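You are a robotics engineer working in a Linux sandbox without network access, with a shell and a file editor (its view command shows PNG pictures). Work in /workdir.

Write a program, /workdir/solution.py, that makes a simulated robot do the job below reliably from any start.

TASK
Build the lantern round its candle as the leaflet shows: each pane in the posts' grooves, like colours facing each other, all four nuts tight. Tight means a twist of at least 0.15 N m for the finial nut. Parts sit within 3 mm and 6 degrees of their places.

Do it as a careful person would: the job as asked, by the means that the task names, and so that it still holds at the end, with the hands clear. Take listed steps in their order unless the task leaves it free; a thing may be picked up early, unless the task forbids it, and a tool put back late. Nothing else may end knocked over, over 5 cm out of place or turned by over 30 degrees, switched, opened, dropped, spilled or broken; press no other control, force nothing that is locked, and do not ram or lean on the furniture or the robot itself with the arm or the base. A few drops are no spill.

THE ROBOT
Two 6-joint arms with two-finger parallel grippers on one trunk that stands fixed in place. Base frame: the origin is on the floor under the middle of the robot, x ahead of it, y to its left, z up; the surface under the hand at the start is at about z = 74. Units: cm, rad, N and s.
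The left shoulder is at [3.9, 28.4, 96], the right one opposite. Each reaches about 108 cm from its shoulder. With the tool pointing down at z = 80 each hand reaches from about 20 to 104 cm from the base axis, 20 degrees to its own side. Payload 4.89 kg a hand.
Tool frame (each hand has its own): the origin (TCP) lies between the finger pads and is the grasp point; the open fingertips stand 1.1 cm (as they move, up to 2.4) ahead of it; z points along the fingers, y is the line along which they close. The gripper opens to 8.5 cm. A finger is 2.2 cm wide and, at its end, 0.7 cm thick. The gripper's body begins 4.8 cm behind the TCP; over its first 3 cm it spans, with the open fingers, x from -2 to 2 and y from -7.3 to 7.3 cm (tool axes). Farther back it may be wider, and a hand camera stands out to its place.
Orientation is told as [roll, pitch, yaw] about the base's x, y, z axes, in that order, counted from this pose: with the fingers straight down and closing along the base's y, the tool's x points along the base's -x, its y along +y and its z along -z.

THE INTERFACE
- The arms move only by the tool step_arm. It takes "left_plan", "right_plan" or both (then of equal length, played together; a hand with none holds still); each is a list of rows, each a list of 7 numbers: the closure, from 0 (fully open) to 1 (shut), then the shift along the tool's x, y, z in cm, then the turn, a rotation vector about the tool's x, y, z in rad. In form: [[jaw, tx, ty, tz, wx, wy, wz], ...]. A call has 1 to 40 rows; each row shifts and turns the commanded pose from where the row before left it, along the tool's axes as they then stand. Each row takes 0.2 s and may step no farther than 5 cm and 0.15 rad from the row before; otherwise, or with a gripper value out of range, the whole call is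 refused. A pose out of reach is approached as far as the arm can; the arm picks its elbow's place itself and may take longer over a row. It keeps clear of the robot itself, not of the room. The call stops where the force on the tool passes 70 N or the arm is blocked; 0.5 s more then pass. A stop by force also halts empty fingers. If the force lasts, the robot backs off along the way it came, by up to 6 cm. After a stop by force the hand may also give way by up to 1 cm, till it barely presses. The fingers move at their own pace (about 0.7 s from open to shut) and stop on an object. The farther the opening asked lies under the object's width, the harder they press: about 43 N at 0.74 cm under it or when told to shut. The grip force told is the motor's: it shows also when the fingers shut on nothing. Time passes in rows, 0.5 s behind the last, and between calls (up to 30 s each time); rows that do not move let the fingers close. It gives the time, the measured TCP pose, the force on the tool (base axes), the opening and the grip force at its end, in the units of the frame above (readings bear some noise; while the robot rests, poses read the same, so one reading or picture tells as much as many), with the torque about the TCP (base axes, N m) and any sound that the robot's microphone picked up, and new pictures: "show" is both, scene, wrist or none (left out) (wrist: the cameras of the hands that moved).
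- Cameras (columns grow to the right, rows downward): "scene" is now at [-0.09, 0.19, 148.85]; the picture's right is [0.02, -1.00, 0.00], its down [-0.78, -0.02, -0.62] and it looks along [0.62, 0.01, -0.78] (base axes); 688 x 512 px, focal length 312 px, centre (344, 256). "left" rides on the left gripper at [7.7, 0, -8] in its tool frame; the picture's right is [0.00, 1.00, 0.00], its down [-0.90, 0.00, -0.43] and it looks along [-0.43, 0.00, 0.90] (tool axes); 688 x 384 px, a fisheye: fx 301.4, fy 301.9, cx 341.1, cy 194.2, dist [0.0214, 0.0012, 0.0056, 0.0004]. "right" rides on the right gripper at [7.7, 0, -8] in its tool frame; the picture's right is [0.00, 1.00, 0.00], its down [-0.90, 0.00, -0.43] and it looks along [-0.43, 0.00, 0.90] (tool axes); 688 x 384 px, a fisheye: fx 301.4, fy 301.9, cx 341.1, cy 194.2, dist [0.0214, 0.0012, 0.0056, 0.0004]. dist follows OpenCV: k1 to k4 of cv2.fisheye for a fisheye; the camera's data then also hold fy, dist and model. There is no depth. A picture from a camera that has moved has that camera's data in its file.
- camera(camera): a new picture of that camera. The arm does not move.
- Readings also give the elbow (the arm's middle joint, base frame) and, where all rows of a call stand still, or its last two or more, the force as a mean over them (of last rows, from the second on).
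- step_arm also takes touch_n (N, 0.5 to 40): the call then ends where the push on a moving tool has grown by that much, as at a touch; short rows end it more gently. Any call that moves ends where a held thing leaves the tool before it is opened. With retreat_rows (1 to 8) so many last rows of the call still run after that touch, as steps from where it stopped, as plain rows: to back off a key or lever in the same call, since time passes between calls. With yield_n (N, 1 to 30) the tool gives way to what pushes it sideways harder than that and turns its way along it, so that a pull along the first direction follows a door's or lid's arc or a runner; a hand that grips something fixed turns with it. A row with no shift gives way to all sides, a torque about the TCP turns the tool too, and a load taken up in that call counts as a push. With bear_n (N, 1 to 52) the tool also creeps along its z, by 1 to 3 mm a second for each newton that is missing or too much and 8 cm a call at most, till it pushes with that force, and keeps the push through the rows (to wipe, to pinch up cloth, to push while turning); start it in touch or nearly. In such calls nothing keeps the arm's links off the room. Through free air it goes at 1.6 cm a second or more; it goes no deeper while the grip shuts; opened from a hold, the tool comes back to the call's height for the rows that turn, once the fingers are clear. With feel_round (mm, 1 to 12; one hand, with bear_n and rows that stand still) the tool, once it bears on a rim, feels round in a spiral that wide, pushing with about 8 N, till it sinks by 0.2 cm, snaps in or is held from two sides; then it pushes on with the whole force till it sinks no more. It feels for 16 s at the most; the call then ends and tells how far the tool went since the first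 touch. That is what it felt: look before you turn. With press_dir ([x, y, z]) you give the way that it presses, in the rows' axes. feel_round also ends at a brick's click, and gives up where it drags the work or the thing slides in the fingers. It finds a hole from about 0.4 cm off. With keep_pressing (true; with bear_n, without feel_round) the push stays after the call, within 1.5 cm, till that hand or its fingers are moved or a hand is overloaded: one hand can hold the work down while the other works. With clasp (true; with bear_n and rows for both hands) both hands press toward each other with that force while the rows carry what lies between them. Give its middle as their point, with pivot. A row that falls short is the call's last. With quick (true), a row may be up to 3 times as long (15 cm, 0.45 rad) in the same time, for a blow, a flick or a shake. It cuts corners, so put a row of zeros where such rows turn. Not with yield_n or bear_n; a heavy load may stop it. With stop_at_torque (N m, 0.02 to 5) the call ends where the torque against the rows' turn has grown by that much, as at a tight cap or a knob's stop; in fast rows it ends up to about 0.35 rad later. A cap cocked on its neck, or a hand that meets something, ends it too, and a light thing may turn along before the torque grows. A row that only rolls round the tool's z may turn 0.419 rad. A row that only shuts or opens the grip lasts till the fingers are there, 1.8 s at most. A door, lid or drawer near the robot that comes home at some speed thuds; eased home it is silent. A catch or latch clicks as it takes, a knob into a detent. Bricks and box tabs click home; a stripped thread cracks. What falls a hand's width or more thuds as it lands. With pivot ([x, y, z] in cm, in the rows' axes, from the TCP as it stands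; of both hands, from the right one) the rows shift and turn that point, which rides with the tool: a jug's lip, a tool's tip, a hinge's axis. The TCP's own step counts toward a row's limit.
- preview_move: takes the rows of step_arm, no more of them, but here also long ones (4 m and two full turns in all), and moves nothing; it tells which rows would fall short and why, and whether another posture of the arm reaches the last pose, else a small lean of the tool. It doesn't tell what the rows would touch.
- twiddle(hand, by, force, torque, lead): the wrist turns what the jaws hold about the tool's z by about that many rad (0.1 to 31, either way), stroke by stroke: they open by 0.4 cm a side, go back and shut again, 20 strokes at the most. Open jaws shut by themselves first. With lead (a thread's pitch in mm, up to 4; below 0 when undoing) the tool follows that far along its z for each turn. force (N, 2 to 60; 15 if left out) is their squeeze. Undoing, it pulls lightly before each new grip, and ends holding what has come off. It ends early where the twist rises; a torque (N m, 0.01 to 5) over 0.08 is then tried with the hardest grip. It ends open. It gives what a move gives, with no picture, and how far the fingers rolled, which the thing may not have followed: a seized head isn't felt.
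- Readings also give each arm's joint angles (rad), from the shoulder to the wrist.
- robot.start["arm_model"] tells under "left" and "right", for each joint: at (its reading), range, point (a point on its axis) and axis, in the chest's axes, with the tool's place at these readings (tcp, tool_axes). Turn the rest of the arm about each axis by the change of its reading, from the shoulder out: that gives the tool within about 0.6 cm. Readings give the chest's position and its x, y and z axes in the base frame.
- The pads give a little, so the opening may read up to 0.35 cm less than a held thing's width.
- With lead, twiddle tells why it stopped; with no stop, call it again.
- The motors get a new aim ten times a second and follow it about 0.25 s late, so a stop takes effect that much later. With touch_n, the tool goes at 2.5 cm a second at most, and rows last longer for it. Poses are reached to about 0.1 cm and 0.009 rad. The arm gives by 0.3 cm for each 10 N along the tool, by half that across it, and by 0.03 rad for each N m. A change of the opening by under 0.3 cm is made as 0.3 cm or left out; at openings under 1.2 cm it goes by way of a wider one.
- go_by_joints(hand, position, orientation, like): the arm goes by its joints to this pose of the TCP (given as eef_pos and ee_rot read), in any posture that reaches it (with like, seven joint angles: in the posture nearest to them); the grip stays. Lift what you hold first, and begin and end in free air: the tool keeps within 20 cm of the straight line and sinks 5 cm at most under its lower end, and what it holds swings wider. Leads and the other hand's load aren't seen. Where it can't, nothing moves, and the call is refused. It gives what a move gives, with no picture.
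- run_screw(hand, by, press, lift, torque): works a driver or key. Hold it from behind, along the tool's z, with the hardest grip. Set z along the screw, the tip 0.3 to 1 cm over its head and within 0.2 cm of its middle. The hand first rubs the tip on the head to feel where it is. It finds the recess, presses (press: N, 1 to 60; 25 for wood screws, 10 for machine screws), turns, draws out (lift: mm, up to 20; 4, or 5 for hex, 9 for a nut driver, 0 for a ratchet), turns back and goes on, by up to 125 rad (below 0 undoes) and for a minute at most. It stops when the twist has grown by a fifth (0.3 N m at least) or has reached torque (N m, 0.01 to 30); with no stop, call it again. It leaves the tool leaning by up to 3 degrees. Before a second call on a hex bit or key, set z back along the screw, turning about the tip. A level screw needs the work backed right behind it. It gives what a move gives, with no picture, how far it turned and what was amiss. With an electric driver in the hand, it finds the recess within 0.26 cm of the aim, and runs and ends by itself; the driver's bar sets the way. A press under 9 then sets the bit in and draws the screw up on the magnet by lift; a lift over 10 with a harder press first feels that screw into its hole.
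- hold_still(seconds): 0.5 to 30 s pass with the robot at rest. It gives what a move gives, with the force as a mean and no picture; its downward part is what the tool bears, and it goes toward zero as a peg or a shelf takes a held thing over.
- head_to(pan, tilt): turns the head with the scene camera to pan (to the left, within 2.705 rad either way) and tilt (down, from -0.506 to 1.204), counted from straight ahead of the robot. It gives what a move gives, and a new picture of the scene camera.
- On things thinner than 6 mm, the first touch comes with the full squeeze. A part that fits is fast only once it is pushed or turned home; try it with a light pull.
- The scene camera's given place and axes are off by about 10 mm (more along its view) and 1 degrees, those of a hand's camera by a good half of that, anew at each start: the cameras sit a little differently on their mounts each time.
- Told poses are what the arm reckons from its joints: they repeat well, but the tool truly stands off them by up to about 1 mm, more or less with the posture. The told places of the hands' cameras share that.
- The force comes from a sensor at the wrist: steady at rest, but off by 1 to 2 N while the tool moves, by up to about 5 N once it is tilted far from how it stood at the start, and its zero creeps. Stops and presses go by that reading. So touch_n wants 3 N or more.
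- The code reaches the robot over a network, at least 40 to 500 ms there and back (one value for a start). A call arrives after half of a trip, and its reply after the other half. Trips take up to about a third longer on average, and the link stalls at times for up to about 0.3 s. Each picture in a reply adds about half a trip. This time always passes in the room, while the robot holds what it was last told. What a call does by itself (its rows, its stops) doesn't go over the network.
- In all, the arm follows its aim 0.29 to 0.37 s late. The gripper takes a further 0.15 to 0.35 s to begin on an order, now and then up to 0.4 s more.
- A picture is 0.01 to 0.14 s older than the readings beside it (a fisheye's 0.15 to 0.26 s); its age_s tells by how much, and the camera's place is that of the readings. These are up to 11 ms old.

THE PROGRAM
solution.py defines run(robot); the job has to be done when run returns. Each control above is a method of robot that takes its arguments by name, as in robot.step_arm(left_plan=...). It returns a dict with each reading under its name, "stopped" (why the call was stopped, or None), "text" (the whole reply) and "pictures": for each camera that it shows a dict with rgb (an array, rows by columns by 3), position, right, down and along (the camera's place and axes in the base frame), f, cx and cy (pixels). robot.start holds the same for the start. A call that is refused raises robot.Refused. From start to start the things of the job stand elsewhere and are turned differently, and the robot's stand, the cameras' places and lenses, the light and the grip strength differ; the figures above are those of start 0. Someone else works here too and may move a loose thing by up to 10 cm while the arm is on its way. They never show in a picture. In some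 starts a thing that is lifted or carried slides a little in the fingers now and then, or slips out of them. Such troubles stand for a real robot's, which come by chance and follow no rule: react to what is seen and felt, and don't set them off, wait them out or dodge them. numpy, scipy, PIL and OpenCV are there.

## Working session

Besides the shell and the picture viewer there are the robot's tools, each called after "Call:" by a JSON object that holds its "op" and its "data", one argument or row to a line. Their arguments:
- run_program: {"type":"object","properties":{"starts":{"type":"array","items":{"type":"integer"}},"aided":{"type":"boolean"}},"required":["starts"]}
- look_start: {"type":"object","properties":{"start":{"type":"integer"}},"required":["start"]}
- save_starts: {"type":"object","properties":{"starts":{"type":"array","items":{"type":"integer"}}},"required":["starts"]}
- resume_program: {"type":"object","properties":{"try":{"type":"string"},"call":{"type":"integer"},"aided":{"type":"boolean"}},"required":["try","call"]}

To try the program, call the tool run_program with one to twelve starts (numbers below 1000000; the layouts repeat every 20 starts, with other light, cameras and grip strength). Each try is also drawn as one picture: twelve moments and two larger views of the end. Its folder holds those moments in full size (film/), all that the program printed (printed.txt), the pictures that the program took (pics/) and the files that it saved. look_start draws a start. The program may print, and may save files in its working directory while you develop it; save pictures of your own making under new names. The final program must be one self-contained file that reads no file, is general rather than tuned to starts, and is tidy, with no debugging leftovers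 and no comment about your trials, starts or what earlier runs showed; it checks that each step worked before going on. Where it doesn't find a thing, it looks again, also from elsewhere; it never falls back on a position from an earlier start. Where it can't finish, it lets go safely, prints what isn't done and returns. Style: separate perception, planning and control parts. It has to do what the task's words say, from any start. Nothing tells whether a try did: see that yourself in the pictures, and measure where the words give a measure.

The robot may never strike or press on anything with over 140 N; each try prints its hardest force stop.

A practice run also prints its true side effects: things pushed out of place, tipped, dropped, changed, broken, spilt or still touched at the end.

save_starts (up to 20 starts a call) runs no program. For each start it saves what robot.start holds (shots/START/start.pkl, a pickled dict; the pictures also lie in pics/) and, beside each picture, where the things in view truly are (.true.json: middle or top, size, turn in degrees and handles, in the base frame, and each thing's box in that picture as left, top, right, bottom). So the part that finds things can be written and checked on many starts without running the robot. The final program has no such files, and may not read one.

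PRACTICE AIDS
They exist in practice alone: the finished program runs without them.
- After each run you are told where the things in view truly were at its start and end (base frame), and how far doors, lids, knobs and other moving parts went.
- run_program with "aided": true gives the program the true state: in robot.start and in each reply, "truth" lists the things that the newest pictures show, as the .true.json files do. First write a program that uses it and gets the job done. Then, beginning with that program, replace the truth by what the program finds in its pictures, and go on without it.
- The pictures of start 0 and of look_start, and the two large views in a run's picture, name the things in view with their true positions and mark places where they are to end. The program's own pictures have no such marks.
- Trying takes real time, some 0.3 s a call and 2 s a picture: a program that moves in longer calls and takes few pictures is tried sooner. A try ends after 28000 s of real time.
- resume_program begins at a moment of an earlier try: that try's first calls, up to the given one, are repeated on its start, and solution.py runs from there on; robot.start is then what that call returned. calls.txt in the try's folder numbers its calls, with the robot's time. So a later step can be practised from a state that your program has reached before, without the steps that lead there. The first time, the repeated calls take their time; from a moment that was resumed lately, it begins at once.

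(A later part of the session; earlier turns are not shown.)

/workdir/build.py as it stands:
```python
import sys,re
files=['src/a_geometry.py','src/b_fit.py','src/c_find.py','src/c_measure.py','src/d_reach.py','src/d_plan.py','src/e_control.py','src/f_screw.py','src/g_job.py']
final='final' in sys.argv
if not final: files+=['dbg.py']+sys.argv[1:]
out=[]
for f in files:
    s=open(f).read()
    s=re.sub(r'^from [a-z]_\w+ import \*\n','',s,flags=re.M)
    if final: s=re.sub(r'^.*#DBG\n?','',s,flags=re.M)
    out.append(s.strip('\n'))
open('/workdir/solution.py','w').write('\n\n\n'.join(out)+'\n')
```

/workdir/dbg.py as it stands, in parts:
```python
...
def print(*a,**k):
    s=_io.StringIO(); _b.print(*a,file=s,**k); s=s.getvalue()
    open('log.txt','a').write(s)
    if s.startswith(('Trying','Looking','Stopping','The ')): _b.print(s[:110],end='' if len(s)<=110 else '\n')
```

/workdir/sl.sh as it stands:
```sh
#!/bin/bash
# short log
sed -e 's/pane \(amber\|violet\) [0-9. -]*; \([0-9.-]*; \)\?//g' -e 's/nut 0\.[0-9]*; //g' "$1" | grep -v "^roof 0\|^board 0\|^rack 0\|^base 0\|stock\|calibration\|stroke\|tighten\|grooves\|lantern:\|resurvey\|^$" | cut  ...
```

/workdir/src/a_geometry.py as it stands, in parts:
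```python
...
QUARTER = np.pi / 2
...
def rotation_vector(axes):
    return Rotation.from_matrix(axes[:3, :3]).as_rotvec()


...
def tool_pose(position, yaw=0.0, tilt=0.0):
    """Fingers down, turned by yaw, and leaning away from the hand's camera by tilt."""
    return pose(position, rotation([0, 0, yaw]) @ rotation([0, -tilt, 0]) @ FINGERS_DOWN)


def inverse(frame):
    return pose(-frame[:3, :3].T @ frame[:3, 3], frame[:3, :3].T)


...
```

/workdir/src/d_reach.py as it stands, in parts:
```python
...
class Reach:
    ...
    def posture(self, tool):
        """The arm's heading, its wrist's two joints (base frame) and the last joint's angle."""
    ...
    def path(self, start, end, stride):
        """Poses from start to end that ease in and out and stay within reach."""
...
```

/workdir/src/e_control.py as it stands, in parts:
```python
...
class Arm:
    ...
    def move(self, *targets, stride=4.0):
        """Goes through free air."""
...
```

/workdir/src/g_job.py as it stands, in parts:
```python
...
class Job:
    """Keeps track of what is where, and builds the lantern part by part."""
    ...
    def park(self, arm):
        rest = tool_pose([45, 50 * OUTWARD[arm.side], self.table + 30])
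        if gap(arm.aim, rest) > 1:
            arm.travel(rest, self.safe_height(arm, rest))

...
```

Call:
{"op": "run_program", "data": {
  "starts": [44,49,42,52]
}}

```text
start 44: the program ran to its end; ended at 850 s after 415 calls; force stops 0; side effects: ln candle was dropped, not set down; ln post0 was dropped, not set down; ln post2 was dropped, not set down; picture: runs/023_start44/film.png
truly, at the start (base frame, cm): lantern candle middle [55.6, -33.1, 76.9], turned -29.0 degrees; grooved post middle [67.4, 20.9, 80.9], turned -94.0 degrees; grooved post middle [66.9, 14.3, 80.9], turned -94.0 degrees; grooved post middle [73.9, 20.4, 80.9], turned -94.0 degrees; grooved post middle [73.5, 13.8, 80.9], turned -94.0 degrees; amber pane middle [75.8, -9.6, 80.2], turned 6.0 degrees; violet pane middle [77.0, -21.5, 80.2], turned 6.0 degrees; amber pane middle [76.2, -13.6, 80.2], turned 6.0 degrees; violet pane middle [76.6, -17.5, 80.2], turned 6.0 degrees; lantern roof middle [48.8, 20.9, 76.1], turned -4.0 degrees; finial nut middle [66.6, -12.1, 75.1], turned -30.0 degrees; finial nut middle [54.1, -12.7, 75.1], turned -108.0 degrees; finial nut middle [69.0, -32.4, 75.1], turned -145.0 degrees; finial nut middle [47.8, -13.1, 75.1], turned -46.0 degrees; peg board middle [70.4, 17.3, 75.5], turned -94.0 degrees; pane rack middle [76.4, -15.6, 75.7], turned -84.0 degrees
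truly, at the end (base frame, cm): lantern candle middle [65.9, 2.5, 78.1], turned 101.0 degrees; grooved post middle [71.2, -2.7, 80.7], turned 90.0 degrees; grooved post middle [60.7, -2.8, 80.7], turned 0.0 degrees; grooved post middle [71.3, 7.6, 80.7], turned -90.0 degrees; grooved post middle [60.8, 7.6, 80.7], turned -90.0 degrees; amber pane middle [75.8, -9.6, 80.2], turned 6.0 degrees; violet pane middle [77.0, -21.5, 80.2], turned 6.0 degrees; amber pane middle [76.2, -13.6, 80.2], turned 6.0 degrees; violet pane middle [76.6, -17.5, 80.2], turned 6.0 degrees; lantern roof middle [48.8, 20.9, 76.1], turned -4.0 degrees; finial nut middle [66.6, -12.1, 75.1], turned -30.0 degrees; finial nut middle [54.1, -12.7, 75.1], turned -108.0 degrees; finial nut middle [69.0, -32.4, 75.1], turned -145.0 degrees; finial nut middle [47.8, -13.1, 75.1], turned -46.0 degrees
Looking again: the candle left the right hand.
Looking again: the candle isn't where it was seen.
Looking again: the post left the left hand.
Looking again: the post left the left hand.
Stopping: test over. Not done: amber pane, amber pane, violet pane, violet pane, roof, nut, nut, nut, nut.

start 49: the program ran to its end; ended at 951 s after 433 calls; force stops 0; side effects: none; picture: runs/023_start49/film.png
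truly, at the start (base frame, cm): lantern candle middle [45.1, -14.7, 76.9], turned 44.0 degrees; grooved post middle [66.2, 20.8, 80.9], turned -81.0 degrees; grooved post middle [67.2, 14.3, 80.9], turned -81.0 degrees; grooved post middle [72.7, 21.9, 80.9], turned -81.0 degrees; grooved post middle [73.7, 15.4, 80.9], turned -81.0 degrees; amber pane middle [73.5, -8.7, 80.2], turned -6.0 degrees; violet pane middle [72.2, -20.6, 80.2], turned -6.0 degrees; amber pane middle [73.0, -12.7, 80.2], turned -6.0 degrees; violet pane middle [72.6, -16.7, 80.2], turned -6.0 degrees; lantern roof middle [54.6, 20.4, 76.1], turned 92.0 degrees; finial nut middle [85.1, 2.2, 75.1], turned -162.0 degrees; finial nut middle [62.2, -17.5, 75.1], turned -54.0 degrees; finial nut middle [60.6, -8.6, 75.1], turned -66.0 degrees; finial nut middle [73.9, -31.9, 75.1], turned -115.0 degrees; peg board middle [70.0, 18.1, 75.5], turned -81.0 degrees; pane rack middle [72.8, -14.7, 75.7], turned -96.0 degrees
truly, at the end (base frame, cm): lantern candle middle [71.0, 2.4, 78.1], turned 47.0 degrees; grooved post middle [41.2, 33.9, 79.5], turned 0.0 degrees; grooved post middle [38.7, 15.8, 79.5], turned 0.0 degrees; grooved post middle [46.0, 4.6, 79.5], turned 0.0 degrees; grooved post middle [74.5, 6.8, 76.5], turned 90.0 degrees; amber pane middle [73.5, -8.7, 80.2], turned -6.0 degrees; violet pane middle [72.2, -20.6, 80.2], turned -6.0 degrees; amber pane middle [73.0, -12.7, 80.2], turned -6.0 degrees; violet pane middle [72.6, -16.7, 80.2], turned -6.0 degrees; lantern roof middle [54.6, 20.4, 76.1], turned 92.0 degrees; finial nut middle [85.1, 2.2, 75.1], turned -162.0 degrees; finial nut middle [62.2, -17.5, 75.1], turned -54.0 degrees; finial nut middle [60.6, -8.6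, 75.1], turned -66.0 degrees; finial nut middle [73.9, -31.9, 75.1], turned -115.0 degrees
Looking again: the candle isn't where it was seen.
Looking again: the candle left the right hand.
Looking again: the post left the left hand.
Looking again: the post doesn't go all the way down.
Looking again: the post doesn't go all the way down.
Looking again: the post left the left hand.
Stopping: the post doesn't go all the way down. Not done: post, post, post, post, amber pane, amber pane, viol

start 42: the program ran to its end; ended at 967 s after 426 calls; force stops 0; side effects: none; picture: runs/023_start42/film.png
truly, at the start (base frame, cm): lantern candle middle [52.8, 16.5, 76.9], turned 7.0 degrees; grooved post middle [73.6, 34.0, 80.9], turned -108.0 degrees; grooved post middle [71.5, 27.7, 80.9], turned -108.0 degrees; grooved post middle [79.9, 31.9, 80.9], turned -108.0 degrees; grooved post middle [77.8, 25.6, 80.9], turned -108.0 degrees; amber pane middle [75.4, -3.3, 80.2], turned 16.0 degrees; violet pane middle [78.8, -14.8, 80.2], turned 16.0 degrees; amber pane middle [76.5, -7.2, 80.2], turned 16.0 degrees; violet pane middle [77.7, -11.0, 80.2], turned 16.0 degrees; lantern roof middle [49.4, 31.4, 76.1], turned -133.0 degrees; finial nut middle [60.6, 18.2, 75.1], turned 79.0 degrees; finial nut middle [87.3, -8.4, 75.1], turned 3.0 degrees; finial nut middle [82.8, 3.9, 75.1], turned 102.0 degrees; finial nut middle [82.4, 15.2, 75.1], turned 27.0 degrees; pane rack middle [77.1, -9.1, 75.7], turned -74.0 degrees; peg board middle [75.7, 29.8, 75.5], turned -108.0 degrees
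truly, at the end (base frame, cm): lantern candle middle [71.1, 12.5, 78.1], turned 7.0 degrees; grooved post middle [65.8, 7.2, 80.7], turned 0.0 degrees; grooved post middle [76.2, 7.3, 80.7], turned 90.0 degrees; grooved post middle [76.3, 17.7, 80.7], turned -180.0 degrees; grooved post middle [65.9, 17.7, 80.7], turned -90.0 degrees; amber pane middle [75.4, -3.3, 80.2], turned 16.0 degrees; violet pane middle [78.8, -14.8, 80.2], turned 16.0 degrees; amber pane middle [76.5, -7.2, 80.2], turned 16.0 degrees; violet pane middle [77.7, -11.0, 80.2], turned 16.0 degrees; lantern roof middle [49.4, 31.4, 76.1], turned -133.0 degrees; finial nut middle [47.0, 12.0, 75.1], turned 83.0 degrees; finial nut middle [87.3, -8.4, 75.1], turned 3.0 degrees; finial nut middle [82.8, 3.9, 75.1], turned 102.0 degrees; finial nut middle [62.0, -9.5, 75.1], turned -92.0 degrees
Looking again: the candle isn't where it was seen.
Looking again: the post left the left hand.
Looking again: the post left the left hand.
Stopping: test over. Not done: amber pane, amber pane, violet pane, violet pane, roof, nut, nut, nut, nut.

start 52: the program ran to its end; ended at 1378 s after 618 calls; force stops 0; side effects: ln candle was dropped, not set down; ln post3 was dropped, not set down; ln post0 was dropped, not set down; picture: runs/023_start52/film.png
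truly, at the start (base frame, cm): lantern candle middle [59.4, -15.4, 76.9], turned -15.0 degrees; grooved post middle [65.3, 19.3, 80.9], turned -81.0 degrees; grooved post middle [66.3, 12.8, 80.9], turned -81.0 degrees; grooved post middle [71.8, 20.4, 80.9], turned -81.0 degrees; grooved post middle [72.9, 13.8, 80.9], turned -81.0 degrees; amber pane middle [75.4, -21.6, 80.2], turned -5.0 degrees; violet pane middle [74.3, -33.5, 80.2], turned -5.0 degrees; amber pane middle [75.0, -25.5, 80.2], turned -5.0 degrees; violet pane middle [74.6, -29.5, 80.2], turned -5.0 degrees; lantern roof middle [39.7, 13.6, 76.1], turned 131.0 degrees; finial nut middle [53.4, -5.5, 75.1], turned 75.0 degrees; finial nut middle [55.0, -24.4, 75.1], turned 132.0 degrees; finial nut middle [76.4, -5.3, 75.1], turned 99.0 degrees; finial nut middle [75.6, -38.8, 75.1], turned 88.0 degrees; peg board middle [69.1, 16.6, 75.5], turned -81.0 degrees; lantern base middle [66.0, -2.5, 80.7], turned -90.0 degrees
truly, at the end (base frame, cm): lantern candle middle [66.1, -2.4, 78.1], turned -169.0 degrees; grooved post middle [60.7, -7.7, 80.7], turned 0.0 degrees; grooved post middle [60.8, 2.7, 80.7], turned -90.0 degrees; grooved post middle [71.2, 2.7, 80.7], turned 180.0 degrees; grooved post middle [25.9, 26.3, 75.0], turned -158.0 degrees; amber pane middle [75.4, -21.6, 80.2], turned -5.0 degrees; violet pane middle [74.3, -33.5, 80.2], turned -5.0 degrees; amber pane middle [75.0, -25.5, 80.2], turned -5.0 degrees; violet pane middle [74.6, -29.5, 80.2], turned -5.0 degrees; lantern roof middle [39.7, 13.6, 76.1], turned 131.0 degrees; finial nut middle [53.4, -5.5, 75.1], turned 75.0 degrees; finial nut middle [55.0, -24.4, 75.1], turned 132.0 degrees; finial nut middle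 [47.5, -16.3, 75.1], turned -41.0 degrees; finial nut middle [75.6, -38.8, 75.1], turned 88.0 degrees
Looking again: the candle isn't where it was seen.
Looking again: the nut isn't where it was seen.
Looking again: the post left the left hand.
Looking again: the left hand fell short of its aim.
Looking again: the post left the left hand.
Looking again: no post is to be seen.
Looking again: no post is to be seen.
Looking again: no post is to be seen.
Looking again: no post is to be seen.
Stopping: no post is to be seen. Not done: post, amber pane, amber pane, violet pane, violet pane, roof, nut,
```

```bash
cd /workdir; ./sl.sh runs/023_start49/log.txt 200 | grep -v "guess\|^ *post: \|^ *candle: "
```

```text
posts [0.83, 0.82, 0.8, 0.83]
candle 0.86; 
   [view 24 t=137 views_of]      standing candle: 0.99 [0.135 0.021 0.   ]
      speck 39.0
   t=136.7 right candle from [ 45.135 -14.729] yaw -0.0 tilt 0.0 to [0.  0.  1.2]
   [view 25 t=142 pick_up]      standing candle: 0.37 [-0.062  0.076  0.   ]
Looking again: the candle isn't where it was seen.
posts [0.8, 0.84, 0.94, 0.87]
candle 0.85; 
   [view 38 t=216 views_of]      standing candle: 1.00 [ 0.163 -0.012  0.   ]
      speck 66.0
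   t=215.8 right candle from [48.413 -8.262] yaw -0.0 tilt 0.0 to [0.  0.  1.2]
   [view 39 t=221 pick_up]      standing candle: 0.76 [0.004 0.017 0.   ]
DROP at row 10
DROPPED at [51.78 -6.67 94.79]
Looking again: the candle left the right hand.
posts [0.67, 0.77, 0.78, 0.78]
candle 0.76; 
   [view 52 t=305 views_of]      standing candle: 0.99 [0.093 0.117 0.   ]
      speck 45.0
   t=304.7 right candle from [47.843 -8.133] yaw -0.0 tilt 0.0 to [0.  0.  1.2]
   [view 53 t=309 pick_up]      standing candle: 0.84 [0.063 0.039 0.   ]
SHALLOW 1.2
   [view 54 t=324 hover]      held candle: 0.96 [-0.001  0.018 -1.044]
   [view 55 t=328 hover]      held candle: 0.99 [-0.023  0.027  0.029]
   [view 56 t=338 confirm]      standing candle: 0.99 [-0.022 -0.005  0.   ]
      seated [-0.022 -0.005  0.   ]
   [view 57 t=353 views_of]      standing post: 0.98 [ 0.199  0.296 -0.015]
   [view 58 t=359 views_of]      standing post: 0.97 [0.009 0.05  0.006]
   t=359.0 left post from [73.727 15.328] yaw 1.72 tilt 0.0 to [5.2 5.2 1.2]
   [view 59 t=363 pick_up]      standing post: 0.97 [ 0.014  0.046 -0.004]
DROP at row 18
DROPPED at [75.44 10.05 99.91]
Looking again: the post left the left hand.
posts [0.76, 0.82, 0.79, 0.02]
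   [view 72 t=466 views_of]      standing post: 1.00 [ 0.201  0.096 -0.008]
   t=466.4 left post from [72.677 21.902] yaw -2.99 tilt 0.0 to [5.2 5.2 1.2]
   [view 73 t=469 pick_up]      standing post: 1.00 [-0.008 -0.006  0.005]
   [view 74 t=489 hover]      held post: 0.67 [ 0.049 -0.027  0.018  0.006  0.002 -0.   ]
      SLID post: 0.99 [-0.06  -0.068  0.383 -0.002  0.001 -0.003]
   [view 75 t=491 hover]      held post: 0.99 [ 0.002 -0.07   0.001 -0.002  0.001 -0.   ]
      lowered 6 2.28 [-0.6  0.1  1.4]
      lowered 9 2.27 [-0.4  0.4  1.9]
      lowered 12 2.27 [-0.2  0.2  1.8]
   [view 76 t=514 lower]      held post: 0.94 [ 0.004 -0.079 -0.011 -0.006 -0.    -0.   ]
      putting back
   [view 77 t=527 hover]      held post: 1.00 [ 0.011 -0.079 -0.013 -0.006 -0.    -0.002]
Looking again: the post doesn't go all the way down.
posts [0.0, 0.87, 0.94, 0.04]
   [view 90 t=630 views_of]      standing post: 0.97 [ 0.167  0.074 -0.008]
   [view 91 t=636 views_of]      standing post: 0.97 [ 0.066 -0.007  0.014]
   [view 92 t=643 views_of]      standing post: 0.99 [ 0.009 -0.046 -0.018]
   t=642.7 left post from [67.184 14.31 ] yaw -1.43 tilt 0.0 to [5.2 5.2 1.2]
   [view 93 t=646 pick_up]      standing post: 0.92 [-0.026 -0.022 -0.002]
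SHALLOW 1.2
   [view 94 t=661 hover]      held post: 0.56 [-0.009 -0.002 -0.016  0.004 -0.002 -0.003]
      SLID post: 0.95 [-0.174 -0.086  1.4   -0.01   0.014  0.001]
   [view 95 t=663 hover]      held post: 0.96 [-0.005 -0.097  0.005 -0.01  -0.     0.001]
      lowered 6 2.16 [-2.7 -0.1  2.1]
      lowered 9 2.15 [-2.8 -0.2  2.2]
      lowered 12 2.16 [ 0.1 -0.8  1.7]
   [view 96 t=678 lower]      held post: 0.90 [ 0.016 -0.094 -0.007 -0.009 -0.001  0.   ]
      putting back
   [view 97 t=689 hover]      held post: 0.96 [ 0.007 -0.087 -0.004 -0.008 -0.    -0.   ]
Looking again: the post doesn't go all the way down.
posts [0.0, 0.71, 0.0, -0.0]
   [view 110 t=780 views_of]      standing post: 1.00 [0.202 0.334 0.004]
   t=779.6 left post from [66.122 20.855] yaw -1.41 tilt 0.0 to [5.2 5.2 1.2]
   [view 111 t=783 pick_up]      standing post: 0.98 [ 0.006 -0.008 -0.01 ]
DROP at row 7
DROPPED at [66.08 20.88 98.76]
Looking again: the post left the left hand.
posts [0.0, 0.84, -0.0, 0.0]
   [view 124 t=880 views_of]      standing post: 1.00 [ 0.165  0.053 -0.   ]
   t=879.8 left post from [66.129 20.822] yaw -1.41 tilt 0.0 to [5.2 5.2 1.2]
   [view 125 t=883 pick_up]      standing post: 1.00 [-0.021 -0.007 -0.001]
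   [view 126 t=899 hover]      held post: 0.98 [-0.021 -0.069  0.029 -0.005 -0.004 -0.001]
      lowered 6 2.35 [ 0.7 -0.6  1.3]
      lowered 9 2.34 [-0.5 -0.5  2.5]
      lowered 12 2.34 [-0.4 -1.2  1.6]
   [view 127 t=918 lower]      held post: 0.98 [-0.022 -0.064  0.023 -0.001 -0.004  0.002]
      putting back
   [view 128 t=930 hover]      held post: 0.66 [-0.027 -0.049 -0.02   0.001  0.001 -0.001]
      SLID post: 0.96 [-0.029 -0.067  0.176 -0.003 -0.008 -0.005]
   [view 129 t=934 hover]      held post: 0.98 [-0.002 -0.067  0.004 -0.003  0.     0.001]
Stopping: the post doesn't go all the way down. Not done: post, post, post, post, amber pane, amber pane, violet pane, violet pane, roof, nut, nut, nut, nut.
```

```bash
cd /workdir && ./sl.sh runs/023_start52/log.txt 200 | grep -v "guess\|^ *post: \|^ *candle: "
```

```text
posts [0.82, 0.76, 0.75, 0.85]
candle 0.81; 
   [view 24 t=138 views_of]      standing candle: 0.93 [-0.024  0.038  0.   ]
      speck 64.6
   t=138.4 right candle from [ 59.476 -15.462] yaw -1.05 tilt 0.0 to [0.  0.  1.2]
   [view 25 t=143 pick_up]      standing candle: 0.79 [ 0.02  -0.011  0.   ]
DROP at row 16
DROPPED at [66.01 -2.46 91.08]
   [view 26 t=162 confirm]      standing candle: 0.41 [-0.214  0.702  0.   ]
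   [view 27 t=164 confirm]      standing candle: 0.89 [0.178 0.843 0.   ]
      seated [0.178 0.843 0.   ]
   [view 28 t=169 views_of]      standing candle: 0.53 [-0.708  0.419  0.   ]
Looking again: the candle isn't where it was seen.
posts [0.81, 0.87, 0.95, 0.82]
candle 0.44;         candle: 0.49 466 2.20 [ 75.009 -15.376  75.02 ] [-0.203  0.082  0.976]
   [view 41 t=254 views_of]      toppled candle: 0.95 [-0.129 -0.004  0.009]
   [view 42 t=262 views_of]      toppled candle: 0.88 [ 0.142  0.02  -0.008]
   [view 43 t=269 views_of]      toppled candle: 0.89 [-0.112  0.008  0.005]
      wick 0.3      wick 0.11   t=268.8 right candle from [ 75.78  -13.515] yaw -2.06 tilt 1.57 to [-22.729 -18.009   2.2  ]
   [view 44 t=283 pick_up]      toppled candle: 0.78 [-0.089 -0.01  -0.025]
   [view 45 t=303 hover]      held candle: 0.78 [0.249 0.115 0.162]
   [view 46 t=313 confirm]      toppled candle: 0.80 [-0.    -0.15  -0.012]
      seated [ 0.039 -0.145 -0.   ]
   [view 47 t=318 views_of]      toppled candle: 0.71 [0.203 0.063 0.002]
   [view 48 t=322 views_of]      toppled candle: 0.73 [-0.215  0.057 -0.02 ]
   [view 49 t=329 views_of]      toppled candle: 0.73 [ 0.285 -0.089  0.051]
      wick 1.22      wick 0.08   t=328.6 right candle from [ 43.408 -20.178] yaw -1.55 tilt 0.79 to [-21.73  -16.782   0.   ]
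   [view 50 t=335 pick_up]      toppled candle: 0.81 [-0.143  0.008 -0.021]
   [view 51 t=352 hover]      held candle: 1.00 [ 0.122 -0.021 -0.677]
   [view 52 t=356 hover]      held candle: 1.00 [ 0.123 -0.021 -0.003]
   [view 53 t=369 confirm]      standing candle: 0.81 [0.087 0.031 0.   ]
      seated [0.087 0.031 0.   ]
   [view 54 t=373 views_of]      standing candle: 0.93 [-0.035  0.026  0.   ]
      speck 107.3
   t=373.4 right candle from [ 44.239 -19.159] yaw -1.57 tilt 0.0 to [0.  0.  1.2]
   [view 55 t=378 pick_up]      standing candle: 0.91 [ 0.016 -0.046  0.   ]
SHALLOW 1.2
   [view 56 t=393 hover]      held candle: 1.00 [ 0.012 -0.034 -1.034]
   [view 57 t=397 hover]      held candle: 0.98 [ 0.015 -0.034  0.006]
   [view 58 t=412 confirm]      standing candle: 0.94 [ 0.008 -0.037  0.   ]
      seated [ 0.008 -0.037  0.   ]
   [view 59 t=419 views_of]      standing nut: 1.00 [0.174 0.021 0.   ]
   t=419.2 right nut from [76.424 -5.229] yaw -0.26 tilt 0.0 to [-19.482 -15.529   0.   ]
   [view 60 t=423 pick_up]      standing nut: 0.00 [0. 0. 0.]
Looking again: the nut isn't where it was seen.
posts [0.68, 0.68, 0.79, 0.73]
   [view 73 t=509 views_of]      standing nut: 1.00 [ 0.168 -0.08   0.   ]
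   t=508.9 left nut from [77.168 -0.08 ] yaw 0.26 tilt 0.0 to [-18.485 -13.778   0.   ]
   [view 74 t=513 pick_up]      standing nut: 1.00 [-0.038  0.016  0.   ]
   [view 75 t=529 hover]      held nut: 0.92 [-0.004 -0.015]
   [view 76 t=540 confirm]      standing nut: 0.60 [-0.006  0.114  0.   ]
   [view 77 t=542 confirm]      standing nut: 0.73 [-0.028  0.081  0.   ]
   [view 78 t=549 views_of]      standing post: 0.98 [0.124 0.092 0.009]
   t=549.3 left post from [72.884 13.867] yaw -2.98 tilt 0.0 to [5.2 5.2 1.2]
   [view 79 t=552 pick_up]      standing post: 1.00 [-0.008 -0.008 -0.007]
DROP at row 16
DROPPED at [ 72.53  11.5  100.06]
Looking again: the post left the left hand.
posts [0.82, 0.78, 0.76, 0.0]
   [view 92 t=661 views_of]      toppled post: 0.97 [ 0.041 -0.024 -0.006]
   t=661.2 left post from [71.018 12.852] yaw 1.9 tilt 1.14 to [-31.801  32.954   1.   ]
   [view 93 t=668 pick_up]      toppled post: 0.97 [-0.018 -0.01   0.005]
   [view 94 t=691 hover]      held post: 1.00 [-0.009  0.003 -0.003  0.     0.    -0.   ]
   [view 95 t=702 confirm]      toppled post: 1.00 [ 0.027 -0.087  0.005]
      seated [ 0.    -0.087  0.   ]
   [view 96 t=712 views_of]      toppled post: 0.99 [ 0.057 -0.014 -0.   ]
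   t=712.0 left post from [34.351 30.584] yaw 1.57 tilt 0.79 to [-31.551  33.454   0.   ]
   [view 97 t=716 pick_up]      toppled post: 0.90 [ 0.028  0.024 -0.001]
      putting back
Looking again: the left hand fell short of its aim.
posts [0.8, 0.89, 0.93, 0.01]
   [view 110 t=836 views_of]      standing post: 0.96 [ 0.04  -0.137  0.009]
   t=836.1 left post from [71.804 20.396] yaw -2.98 tilt 0.0 to [5.2 5.2 1.2]
   [view 111 t=839 pick_up]      standing post: 0.97 [-0.002 -0.012 -0.004]
   [view 112 t=859 hover]      held post: 0.94 [-0.024 -0.028  0.055 -0.004  0.001  0.006]
      lowered 6 -0.0 [0.  0.4 1.3]
   [view 113 t=879 confirm]      standing post: 0.88 [0.022 0.019 0.011]
      seated [0.022 0.019 0.011]
   [view 114 t=884 views_of]      standing post: 0.98 [ 0.072 -0.194 -0.002]
   t=883.8 left post from [66.359 12.794] yaw 1.73 tilt 0.0 to [-5.2  5.2  1.2]
   [view 115 t=887 pick_up]      standing post: 0.97 [ 0.026 -0.001  0.009]
SHALLOW 1.2
   [view 116 t=899 hover]      held post: 0.52 [-0.009 -0.028  0.028 -0.006  0.     0.001]
      SLID post: 0.96 [-0.142  0.006  1.343 -0.002  0.008  0.   ]
   [view 117 t=901 hover]      held post: 0.95 [ 0.004  0.001 -0.001 -0.002 -0.     0.001]
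      lowered 6 -0.15 [-0.71  1.22  5.76]
   [view 118 t=922 confirm]      standing post: 0.85 [ 0.024 -0.003 -0.004]
      seated [ 0.024 -0.003 -0.004]
   [view 119 t=927 views_of]      standing post: 0.96 [ 0.042 -0.186  0.009]
   t=926.9 left post from [65.295 19.316] yaw 1.74 tilt 0.0 to [-5.2 -5.2  1.2]
   [view 120 t=930 pick_up]      standing post: 0.99 [ 0.02  -0.003  0.003]
DROP at row 18
DROPPED at [64.17 12.33 99.91]
Looking again: the post left the left hand.
posts [0.0, -0.0, 0.04, 0.0]
   [view 133 t=1029 views_of]      standing post: 0.99 [ 0.002 -0.059  0.005]
   t=1028.8 left post from [64.838 15.233] yaw -2.11 tilt 0.0 to [-5.2 -5.2  1.2]
   [view 134 t=1033 pick_up]      standing post: 0.99 [-0.002  0.002  0.   ]
   [view 135 t=1052 hover]      held post: 0.92 [-0.049 -0.034 -0.023 -0.006  0.005  0.001]
      lowered 6 -0.12 [0.73 0.86 5.25]
   [view 136 t=1080 confirm]      standing post: 0.93 [-0.097  0.001  0.005]
      seated [-0.097  0.001  0.005]
Looking again: no post is to be seen.
posts [0.0, 0.0, 0.0, 0.0]
Looking again: no post is to be seen.
posts [0.0, 0.0, 0.0, 0.0]
Looking again: no post is to be seen.
posts [0.0, 0.0, 0.0, 0.0]
Looking again: no post is to be seen.
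posts [0.0, 0.0, 0.0, 0.0]
Stopping: no post is to be seen. Not done: post, amber pane, amber pane, violet pane, violet pane, roof, nut, nut, nut, nut.
```

```bash
cd /workdir && grep -n "stock\|^ *post: \|guess" runs/023_start49/log.txt | sed -n 1,60p | cut -c1-420; awk '$0~/t=7[123][0-9]\.|7[123][0-9]\.[0-9] s/' runs/023_start52/calls.txt | cut -c1-300 | head -30; head -3 runs/023_start52/calls.txt | cut -c1-300
```

```text
10:      stock [('leaflet', 89.0, 0.8), ('board', 69.8, 18.0), ('roof', 54.5, 20.2), ('rack', 72.8, -15.0), ('post', 72.5, 21.8), ('post', 66.0, 20.7), ('post', 67.0, 14.2), ('post', 73.5, 15.3), ('violet pane', 72.2, -21.0), ('violet pane', 72.7, -16.9), ('amber pane', 73.1, -12.7), ('amber pane', 73.4, -8.7), ('candle', 45.0, -14.8), ('nut', 73.8, -31.8), ('nut', 60.5, -8.8), ('nut', 62.0, -17.5), ('nut', 85.0, 2.2
22:      stock [('leaflet', 89.0, 0.8), ('board', 69.8, 18.0), ('roof', 54.5, 20.2), ('rack', 73.0, -14.8), ('post', 72.5, 21.8), ('post', 66.0, 20.7), ('post', 67.0, 14.2), ('post', 73.5, 15.3), ('violet pane', 72.2, -20.8), ('violet pane', 72.6, -16.7), ('amber pane', 73.1, -12.8), ('amber pane', 73.4, -8.7), ('candle', 48.2, -8.2), ('nut', 73.8, -31.8), ('nut', 62.0, -17.5), ('nut', 60.5, -8.8), ('nut', 85.0, 2.2)
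36:      stock [('leaflet', 89.0, 0.8), ('board', 69.8, 17.8), ('roof', 54.5, 20.0), ('rack', 73.0, -14.8), ('post', 72.5, 21.5), ('post', 66.0, 20.5), ('post', 67.0, 14.0), ('post', 73.5, 15.0), ('violet pane', 72.1, -20.4), ('violet pane', 72.6, -16.3), ('amber pane', 73.1, -12.8), ('amber pane', 73.4, -8.8), ('candle', 47.8, -8.2), ('nut', 62.0, -17.5), ('nut', 60.5, -8.5), ('nut', 73.8, -31.8), ('nut', 85.0, 2.2)
61:post 0.25; pane violet 0.99 0.0; 0.1; pane violet 0.99 0.1; 0.1; pane amber 0.94 0.3; 0.1; pane amber 0.93 0.3; 0.0; nut 0.82; nut 0.82; nut 0.82; nut 0.81;         guess 1.34 [74.446  6.137 77.159] [ 0.172 -0.975  0.14 ]
62:        guess 1.27 [77.021  3.979 74.992] [-0.087  0.996  0.   ]
63:        guess 1.22 [74.045  7.916 76.392] [-0.174  0.985  0.   ]
64:        guess 1.22 [76.576  6.313 74.992] [-0.259  0.966  0.   ]
65:        guess 1.21 [77.5    2.5   74.992] [0. 1. 0.]
66:        guess 1.19 [65.     3.    74.992] [0. 1. 0.]
67:        guess 1.19 [74.924  4.687 76.392] [ 0.259 -0.966  0.   ]
68:        guess 1.18 [60.    20.    74.992] [0. 1. 0.]
69:        post: 0.56 524 -0.82 [65.034 -1.375 80.365] [-0.047  0.013  0.999]
70:        post: 0.54 539 -0.63 [64.701 -1.525 80.238] [-0.04   0.138  0.99 ]
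71:        post: 0.53 523 -0.69 [64.978 -1.295 80.238] [-0.061  0.064  0.996]
72:        post: 0.65 459 -0.34 [64.759  8.286 79.87 ] [-0.047 -0.004  0.999]
73:        post: 0.62 461 -0.42 [64.754  8.287 79.946] [-0.047 -0.005  0.999]
74:        post: 0.65 460 -0.33 [64.761  8.288 79.86 ] [-0.048 -0.004  0.999]
75:        post: 0.83 743 -0.98 [74.457  6.741 76.312] [ 0.229 -0.972 -0.059]
76:        post: 0.82 209 1.65 [77.102  3.909 73.664] [-0.013  0.999  0.036]
77:        post: 0.85 756 -1.01 [74.455  6.756 76.355] [-0.227  0.972  0.057]
78:        post: 0.65 210 1.19 [76.221  7.534 74.167] [-0.205  0.977  0.054]
79:        post: 0.83 320 1.40 [77.014  3.747 74.081] [-0.024  0.998  0.055]
80:        post: 0.78 210 1.20 [65.308  3.839 74.107] [0.    1.    0.002]
81:        post: 0.57 787 -1.29 [74.862  4.961 76.342] [ 0.222 -0.975  0.008]
82:        post: 0.62 371 1.47 [59.875 19.841 74.667] [-0.031  0.986  0.164]
84:      stock [('leaflet', 89.0, 0.8), ('board', 69.8, 18.0), ('roof', 54.5, 20.2), ('rack', 72.8, -15.0), ('post', 72.5, 21.8), ('post', 66.0, 20.7), ('post', 67.0, 14.2), ('violet pane', 72.2, -21.0), ('violet pane', 72.7, -16.9), ('amber pane', 73.1, -12.7), ('amber pane', 73.4, -8.7), ('nut', 73.8, -31.8), ('nut', 60.5, -8.8), ('nut', 85.0, 2.2), ('nut', 62.0, -17.5), ('post', 73.2, 12.1)]
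105:post 0.69; post 0.13; pane violet 0.98 -0.1; -0.2; pane violet 0.98 0.0; -0.2; pane amber 0.97 -0.0; -0.1; pane amber 1.0 0.2; -0.2; nut 0.83; nut 0.81; nut 0.81; nut 0.8;         guess 1.47 [46.259  5.46  81.02 ] [0.047 0.538 0.841]
106:        guess 1.39 [46.     3.028 81.02 ] [-0.    -0.54   0.841]
107:        guess 1.37 [74.424  6.687 76.392] [ 0.259 -0.966  0.   ]
108:        guess 1.26 [77.021  3.979 74.992] [-0.087  0.996  0.   ]
109:        guess 1.26 [74.045  8.416 76.392] [-0.174  0.985  0.   ]
110:        guess 1.24 [48.979 20.021 74.992] [ 0.087 -0.996  0.   ]
111:        guess 1.23 [77.5    2.    74.992] [-0. -1.  0.]
112:        guess 1.22 [75.076  5.313 76.392] [-0.259  0.966  0.   ]
113:        post: 0.48 471 -0.17 [48.842 20.956 79.713] [-0.052  0.032  0.998]
114:        post: 0.47 574 -0.39 [48.695 21.09  79.985] [-0.054 -0.076  0.996]
115:        post: 0.49 587 -0.34 [48.741 21.433 79.879] [-0.044 -0.024  0.999]
116:        post: 0.45 583 -1.08 [74.125  1.318 80.637] [ 0.017 -0.068  0.998]
117:        post: 0.45 571 -0.60 [74.183  1.499 80.165] [ 0.029 -0.092  0.995]
118:        post: 0.46 576 -0.62 [74.098  1.236 80.127] [ 0.015 -0.     1.   ]
119:        post: 0.60 377 -1.32 [45.998  5.685 80.782] [0.007 0.383 0.924]
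120:        post: 0.42 310 -0.01 [45.868  2.582 79.429] [-0.003 -0.421  0.907]
121:        post: 0.83 809 -1.01 [74.43   6.743 76.332] [ 0.224 -0.973 -0.06 ]
122:        post: 0.71 133 1.45 [77.055  3.65  73.864] [-0.004  1.     0.014]
123:        post: 0.76 872 -1.10 [74.412  6.808 76.313] [-0.221  0.975  0.041]
124:        post: 0.65 445 0.82 [49.139 19.818 74.545] [ 0.03  -0.999 -0.022]
125:        post: 0.76 200 1.89 [77.041  1.39  73.598] [-0.027 -0.997  0.078]
126:        post: 0.75 761 -1.11 [74.427  6.749 76.387] [-0.233  0.971  0.051]
128:      stock [('leaflet', 89.0, 0.8), ('board', 69.8, 18.0), ('roof', 54.5, 20.2), ('rack', 73.0, -14.8), ('post', 66.0, 20.7), ('post', 67.0, 14.2), ('post', 46.0, 4.5), ('violet pane', 72.2, -20.8), ('violet pane', 72.6, -16.7), ('amber pane', 73.1, -12.8), ('amber pane', 73.4, -8.6), ('nut', 73.8, -31.8), ('nut', 62.0, -17.5), ('nut', 85.0, 2.2), ('nut', 60.5, -8.5), ('post', 73.2, 12.1)]
154:post 0.69; post 0.45; pane violet 0.99 0.3; -0.3; pane violet 0.99 0.4; -0.2; pane amber 0.98 -0.1; -0.1; pane amber 0.95 0.0; -0.2; nut 0.82; nut 0.82; nut 0.82; nut 0.81;         guess 1.48 [38.741 15.54  81.02 ] [-0.047 -0.538  0.841]
155:        guess 1.44 [74.446  6.637 77.159] [ 0.172 -0.975  0.14 ]
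156:        guess 1.39 [39.    14.028 81.02 ] [-0.    -0.54   0.841]
157:        guess 1.31 [74.924  5.187 76.392] [ 0.259 -0.966  0.   ]
158:        guess 1.3 [39.    17.472 79.62 ] [0.    0.54  0.841]
159:        guess 1.22 [74.076  8.313 76.392] [-0.259  0.966  0.   ]
160:        guess 1.21 [75.424  3.687 76.392] [ 0.259 -0.966  0.   ]
161:        guess 1.21 [77.5    4.    74.992] [0. 1. 0.]
162:        post: 0.41 492 -0.66 [26.682  0.017 80.244] [0.088 0.005 0.996]
163:        post: 0.52 492 -0.69 [26.785  0.057 80.264] [ 0.26  -0.021  0.965]
164:        post: 0.46 500 -0.81 [26.525  0.095 80.444] [ 0.149 -0.03   0.988]
312 712.0 s step_arm
313 712.1 s camera
314 713.5 s step_arm
315 715.9 s step_arm
316 716.1 s camera
317 717.7 s step_arm
318 720.2 s step_arm
319 721.9 s step_arm
320 724.1 s step_arm
321 731.8 s step_arm
322 732.9 s step_arm
323 733.9 s step_arm
324 735.4 s step_arm
325 736.8 s step_arm
326 737.9 s step_arm
327 739.0 s step_arm
1 1.7 s step_arm
2 4.8 s step_arm
3 7.4 s step_arm
```

View /workdir/runs/023_start49/film.png

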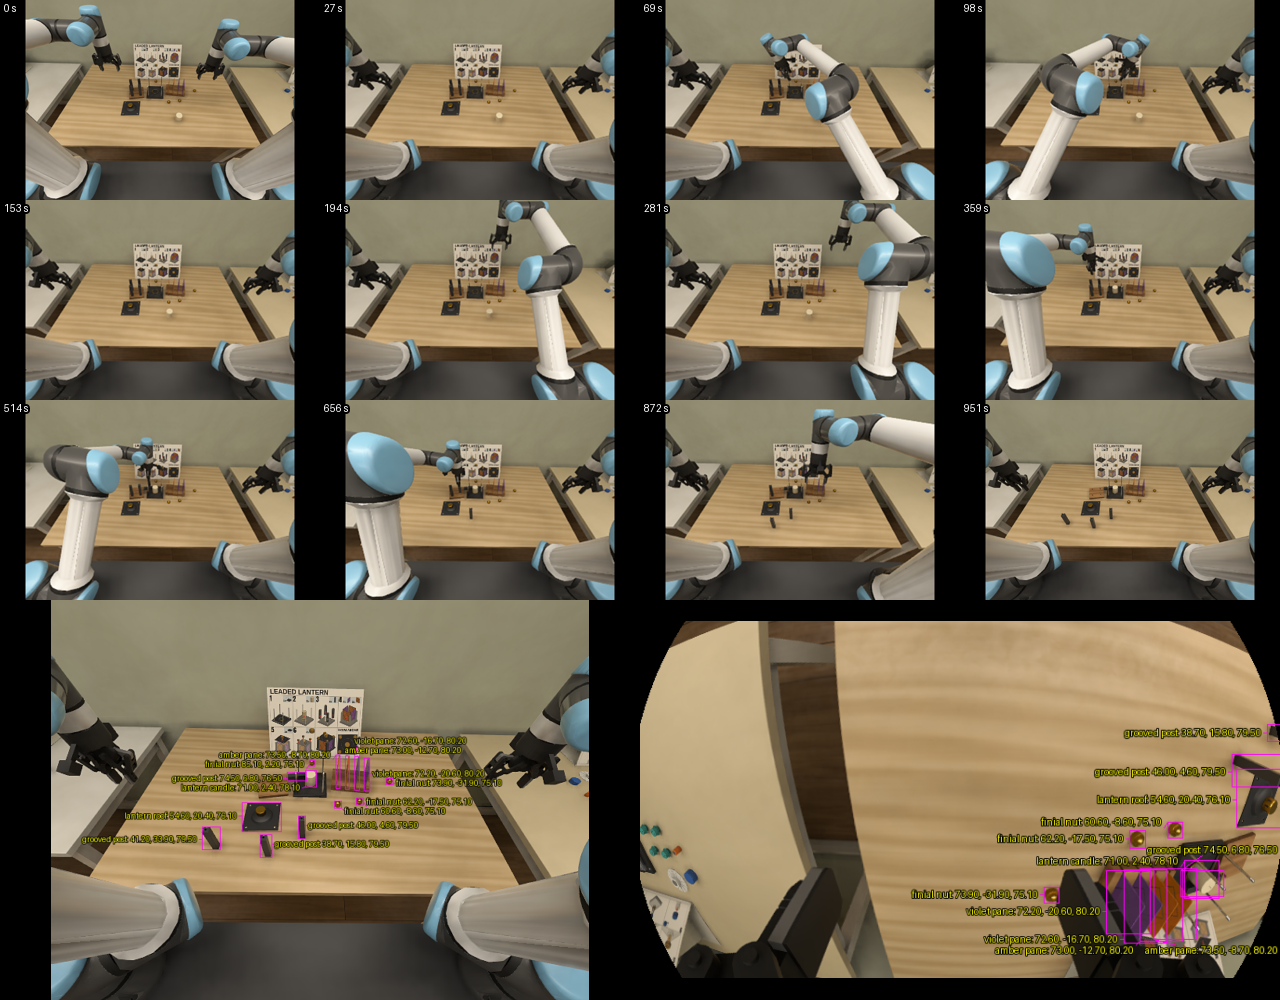

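```bash
cd /workdir && cat > t_reach.py <<'E'
def run(robot):
    j=Job(robot); a=j.arms['left']; j.park(j.arms['right'])
    for x,y in ((48,30),(42,30),(36,30),(36,42),(42,15),(36,15),(42,0),(36,0),(42,-15)):
        try: a.move(tool_pose([x,y,104]))
        except Setback as e: print('The move',x,y,e); continue
        for yaw in (0,QUARTER,-QUARTER):
          for tilt in (0.79,-0.79):
            T=[tool_pose([x,y,104],yaw,tilt),tool_pose([x,y,80],yaw,tilt)]
            fr=[a.aim]
            for t in T: fr+=a.reach.path(fr[-1],t,4.0)
            rows=[[0.0,*map(float,s[:3,3]),*map(float,rotation_vector(s))] for s in (inverse(p)@q for p,q in zip(fr,fr[1:]))]
            r=robot.preview_move(left_plan=rows[:40])
            d=[round(float(np.linalg.norm(a.reach.posture(t)[2]-a.reach.shoulder)),1) for t in T]
            print(x,y,round(yaw,1),tilt,len(rows),d,r['text'][:230].replace('\n',' '))
E
python3 build.py t_reach.py
```

```text
(no output)
```

Call:
{"op": "run_program", "data": {
  "starts": [0]
}}

```text
start 0: the program ran to its end; ended at 41 s after 64 calls; force stops 0; side effects: none; picture: runs/024_start0/film.png
truly, at the start (base frame, cm): lantern candle middle [44.0, -25.2, 76.9], turned -9.0 degrees; grooved post middle [67.8, 24.4, 80.9], turned -53.0 degrees; grooved post middle [71.7, 19.1, 80.9], turned -53.0 degrees; grooved post middle [73.0, 28.4, 80.9], turned -53.0 degrees; grooved post middle [77.0, 23.1, 80.9], turned -53.0 degrees; amber pane middle [63.6, -19.3, 80.2], turned -1.0 degrees; violet pane middle [63.3, -31.3, 80.2], turned -1.0 degrees; amber pane middle [63.5, -23.3, 80.2], turned -1.0 degrees; violet pane middle [63.4, -27.3, 80.2], turned -1.0 degrees; lantern roof middle [46.1, 6.1, 76.1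], turned 128.0 degrees; finial nut middle [65.9, 10.6, 75.1], turned 155.0 degrees; finial nut middle [72.5, -18.4, 75.1], turned -103.0 degrees; finial nut middle [53.9, -14.7, 75.1], turned -51.0 degrees; finial nut middle [44.5, -11.0, 75.1], turned -150.0 degrees; pane rack middle [63.5, -25.3, 75.7], turned -91.0 degrees; peg board middle [72.4, 23.7, 75.5], turned -53.0 degrees
truly, at the end (base frame, cm): lantern candle middle [44.0, -25.2, 76.9], turned -9.0 degrees; grooved post middle [67.8, 24.4, 80.9], turned -53.0 degrees; grooved post middle [71.7, 19.1, 80.9], turned -53.0 degrees; grooved post middle [73.0, 28.4, 80.9], turned -53.0 degrees; grooved post middle [77.0, 23.1, 80.9], turned -53.0 degrees; amber pane middle [63.6, -19.3, 80.2], turned -1.0 degrees; violet pane middle [63.3, -31.3, 80.2], turned -1.0 degrees; amber pane middle [63.5, -23.3, 80.2], turned -1.0 degrees; violet pane middle [63.4, -27.3, 80.2], turned -1.0 degrees; lantern roof middle [46.1, 6.1, 76.1], turned 128.0 degrees; finial nut middle [65.9, 10.6, 75.1], turned 155.0 degrees; finial nut middle [72.5, -18.4, 75.1], turned -103.0 degrees; finial nut middle [53.9, -14.7, 75.1], turned -51.0 degrees; finial nut middle [44.5, -11.0, 75.1], turned -150.0 degrees; pane rack middle [63.5, -25.3, 75.7], turned -91.0 degrees; lantern base middle [66.0, -2.5, 80.7], turned -90.0 degrees
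```

```bash
cd /workdir && cut -c1-250 runs/024_start0/log.txt
```

```text
48 30 0 0.79 17 [28.1, 22.5] every row is in reach
48 30 0 -0.79 17 [62.5, 54.2] every row is in reach
48 30 1.6 0.79 28 [50.7, 42.3] every row is in reach
48 30 1.6 -0.79 28 [44.5, 34.1] every row is in reach
48 30 -1.6 0.79 28 [44.5, 34.1] every row is in reach
48 30 -1.6 -0.79 28 [50.7, 42.3] every row is in reach
42 30 0 0.79 17 [24.8, 18.2] left hand would fall short: row 12, 13, 14, 15, 16, 17 (row 12: the arm would meet the robot's body; short by 3.0 cm and 0.0 rad; no clear posture reaches the last pose from here; it does with the tool turned by [-0.192, 
42 30 0 -0.79 17 [57.5, 48.4] every row is in reach
42 30 1.6 0.79 28 [47.2, 37.8] every row is in reach
42 30 1.6 -0.79 28 [40.9, 28.8] every row is in reach
42 30 -1.6 0.79 28 [40.9, 28.8] every row is in reach
42 30 -1.6 -0.79 28 [47.2, 37.8] every row is in reach
36 30 0 0.79 17 [22.3, 14.5] left hand would fall short: row 10, 11, 12, 13, 14, 15, 16, 17 (row 10: the arm would meet the robot's body; short by 0.6 cm and 0.0 rad; no clear posture reaches the last pose from here; it does with the tool turned by [
36 30 0 -0.79 17 [52.9, 42.8] every row is in reach
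36 30 1.6 0.79 28 [44.2, 33.7] every row is in reach
36 30 1.6 -0.79 28 [37.9, 23.8] every row is in reach
36 30 -1.6 0.79 28 [37.9, 23.8] every row is in reach
36 30 -1.6 -0.79 28 [44.2, 33.7] every row is in reach
36 42 0 0.79 17 [20.9, 10.0] left hand would fall short: row 5, 6, 7, 9, 10, 11, 12, 13, 14, 15, 16, 17 (row 5: the arm would meet the robot's body; short by 0.0 cm and 0.122 rad; no clear posture reaches the last pose from here; it does with the too
36 42 0 -0.79 17 [51.5, 41.1] every row is in reach
36 42 1.6 0.79 28 [36.7, 25.8] every row is in reach
36 42 1.6 -0.79 28 [41.7, 28.5] every row is in reach
36 42 -1.6 0.79 28 [41.7, 28.5] every row is in reach
36 42 -1.6 -0.79 28 [36.7, 25.8] every row is in reach
42 15 0 0.79 17 [32.0, 26.7] every row is in reach
42 15 0 -0.79 17 [61.7, 53.3] every row is in reach
42 15 1.6 0.79 28 [57.4, 49.1] every row is in reach
42 15 1.6 -0.79 28 [38.4, 28.3] every row is in reach
42 15 -1.6 0.79 28 [38.4, 28.3] every row is in reach
42 15 -1.6 -0.79 28 [57.4, 49.1] every row is in reach
36 15 0 0.79 17 [29.8, 23.7] every row is in reach
36 15 0 -0.79 17 [57.2, 48.1] every row is in reach
36 15 1.6 0.79 28 [54.7, 45.9] every row is in reach
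36 15 1.6 -0.79 28 [34.9, 23.1] every row is in reach
36 15 -1.6 0.79 28 [34.9, 23.1] every row is in reach
36 15 -1.6 -0.79 28 [54.7, 45.9] every row is in reach
42 0 0 0.79 17 [42.8, 38.4] every row is in reach
42 0 0 -0.79 17 [68.3, 61.0] every row is in reach
42 0 1.6 0.79 28 [68.8, 61.8] every row is in reach
42 0 1.6 -0.79 28 [41.2, 34.7] every row is in reach
42 0 -1.6 0.79 28 [41.2, 34.7] every row is in reach
42 0 -1.6 -0.79 28 [68.8, 61.8] every row is in reach
36 0 0 0.79 17 [41.0, 36.0] every row is in reach
36 0 0 -0.79 17 [64.2, 56.4] every row is in reach
36 0 1.6 0.79 28 [66.5, 59.1] every row is in reach
36 0 1.6 -0.79 28 [37.3, 30.3] every row is in reach
36 0 -1.6 0.79 28 [37.3, 30.3] every row is in reach
36 0 -1.6 -0.79 28 [66.5, 59.1] every row is in reach
42 -15 0 0.79 17 [55.3, 51.5] every row is in reach
42 -15 0 -0.79 17 [77.0, 70.7] every row is in reach
42 -15 1.6 0.79 28 [81.2, 75.2] every row is in reach
42 -15 1.6 -0.79 28 [49.5, 45.4] every row is in reach
42 -15 -1.6 0.79 28 [49.5, 45.4] every row is in reach
42 -15 -1.6 -0.79 28 [81.2, 75.2] every row is in reach
```

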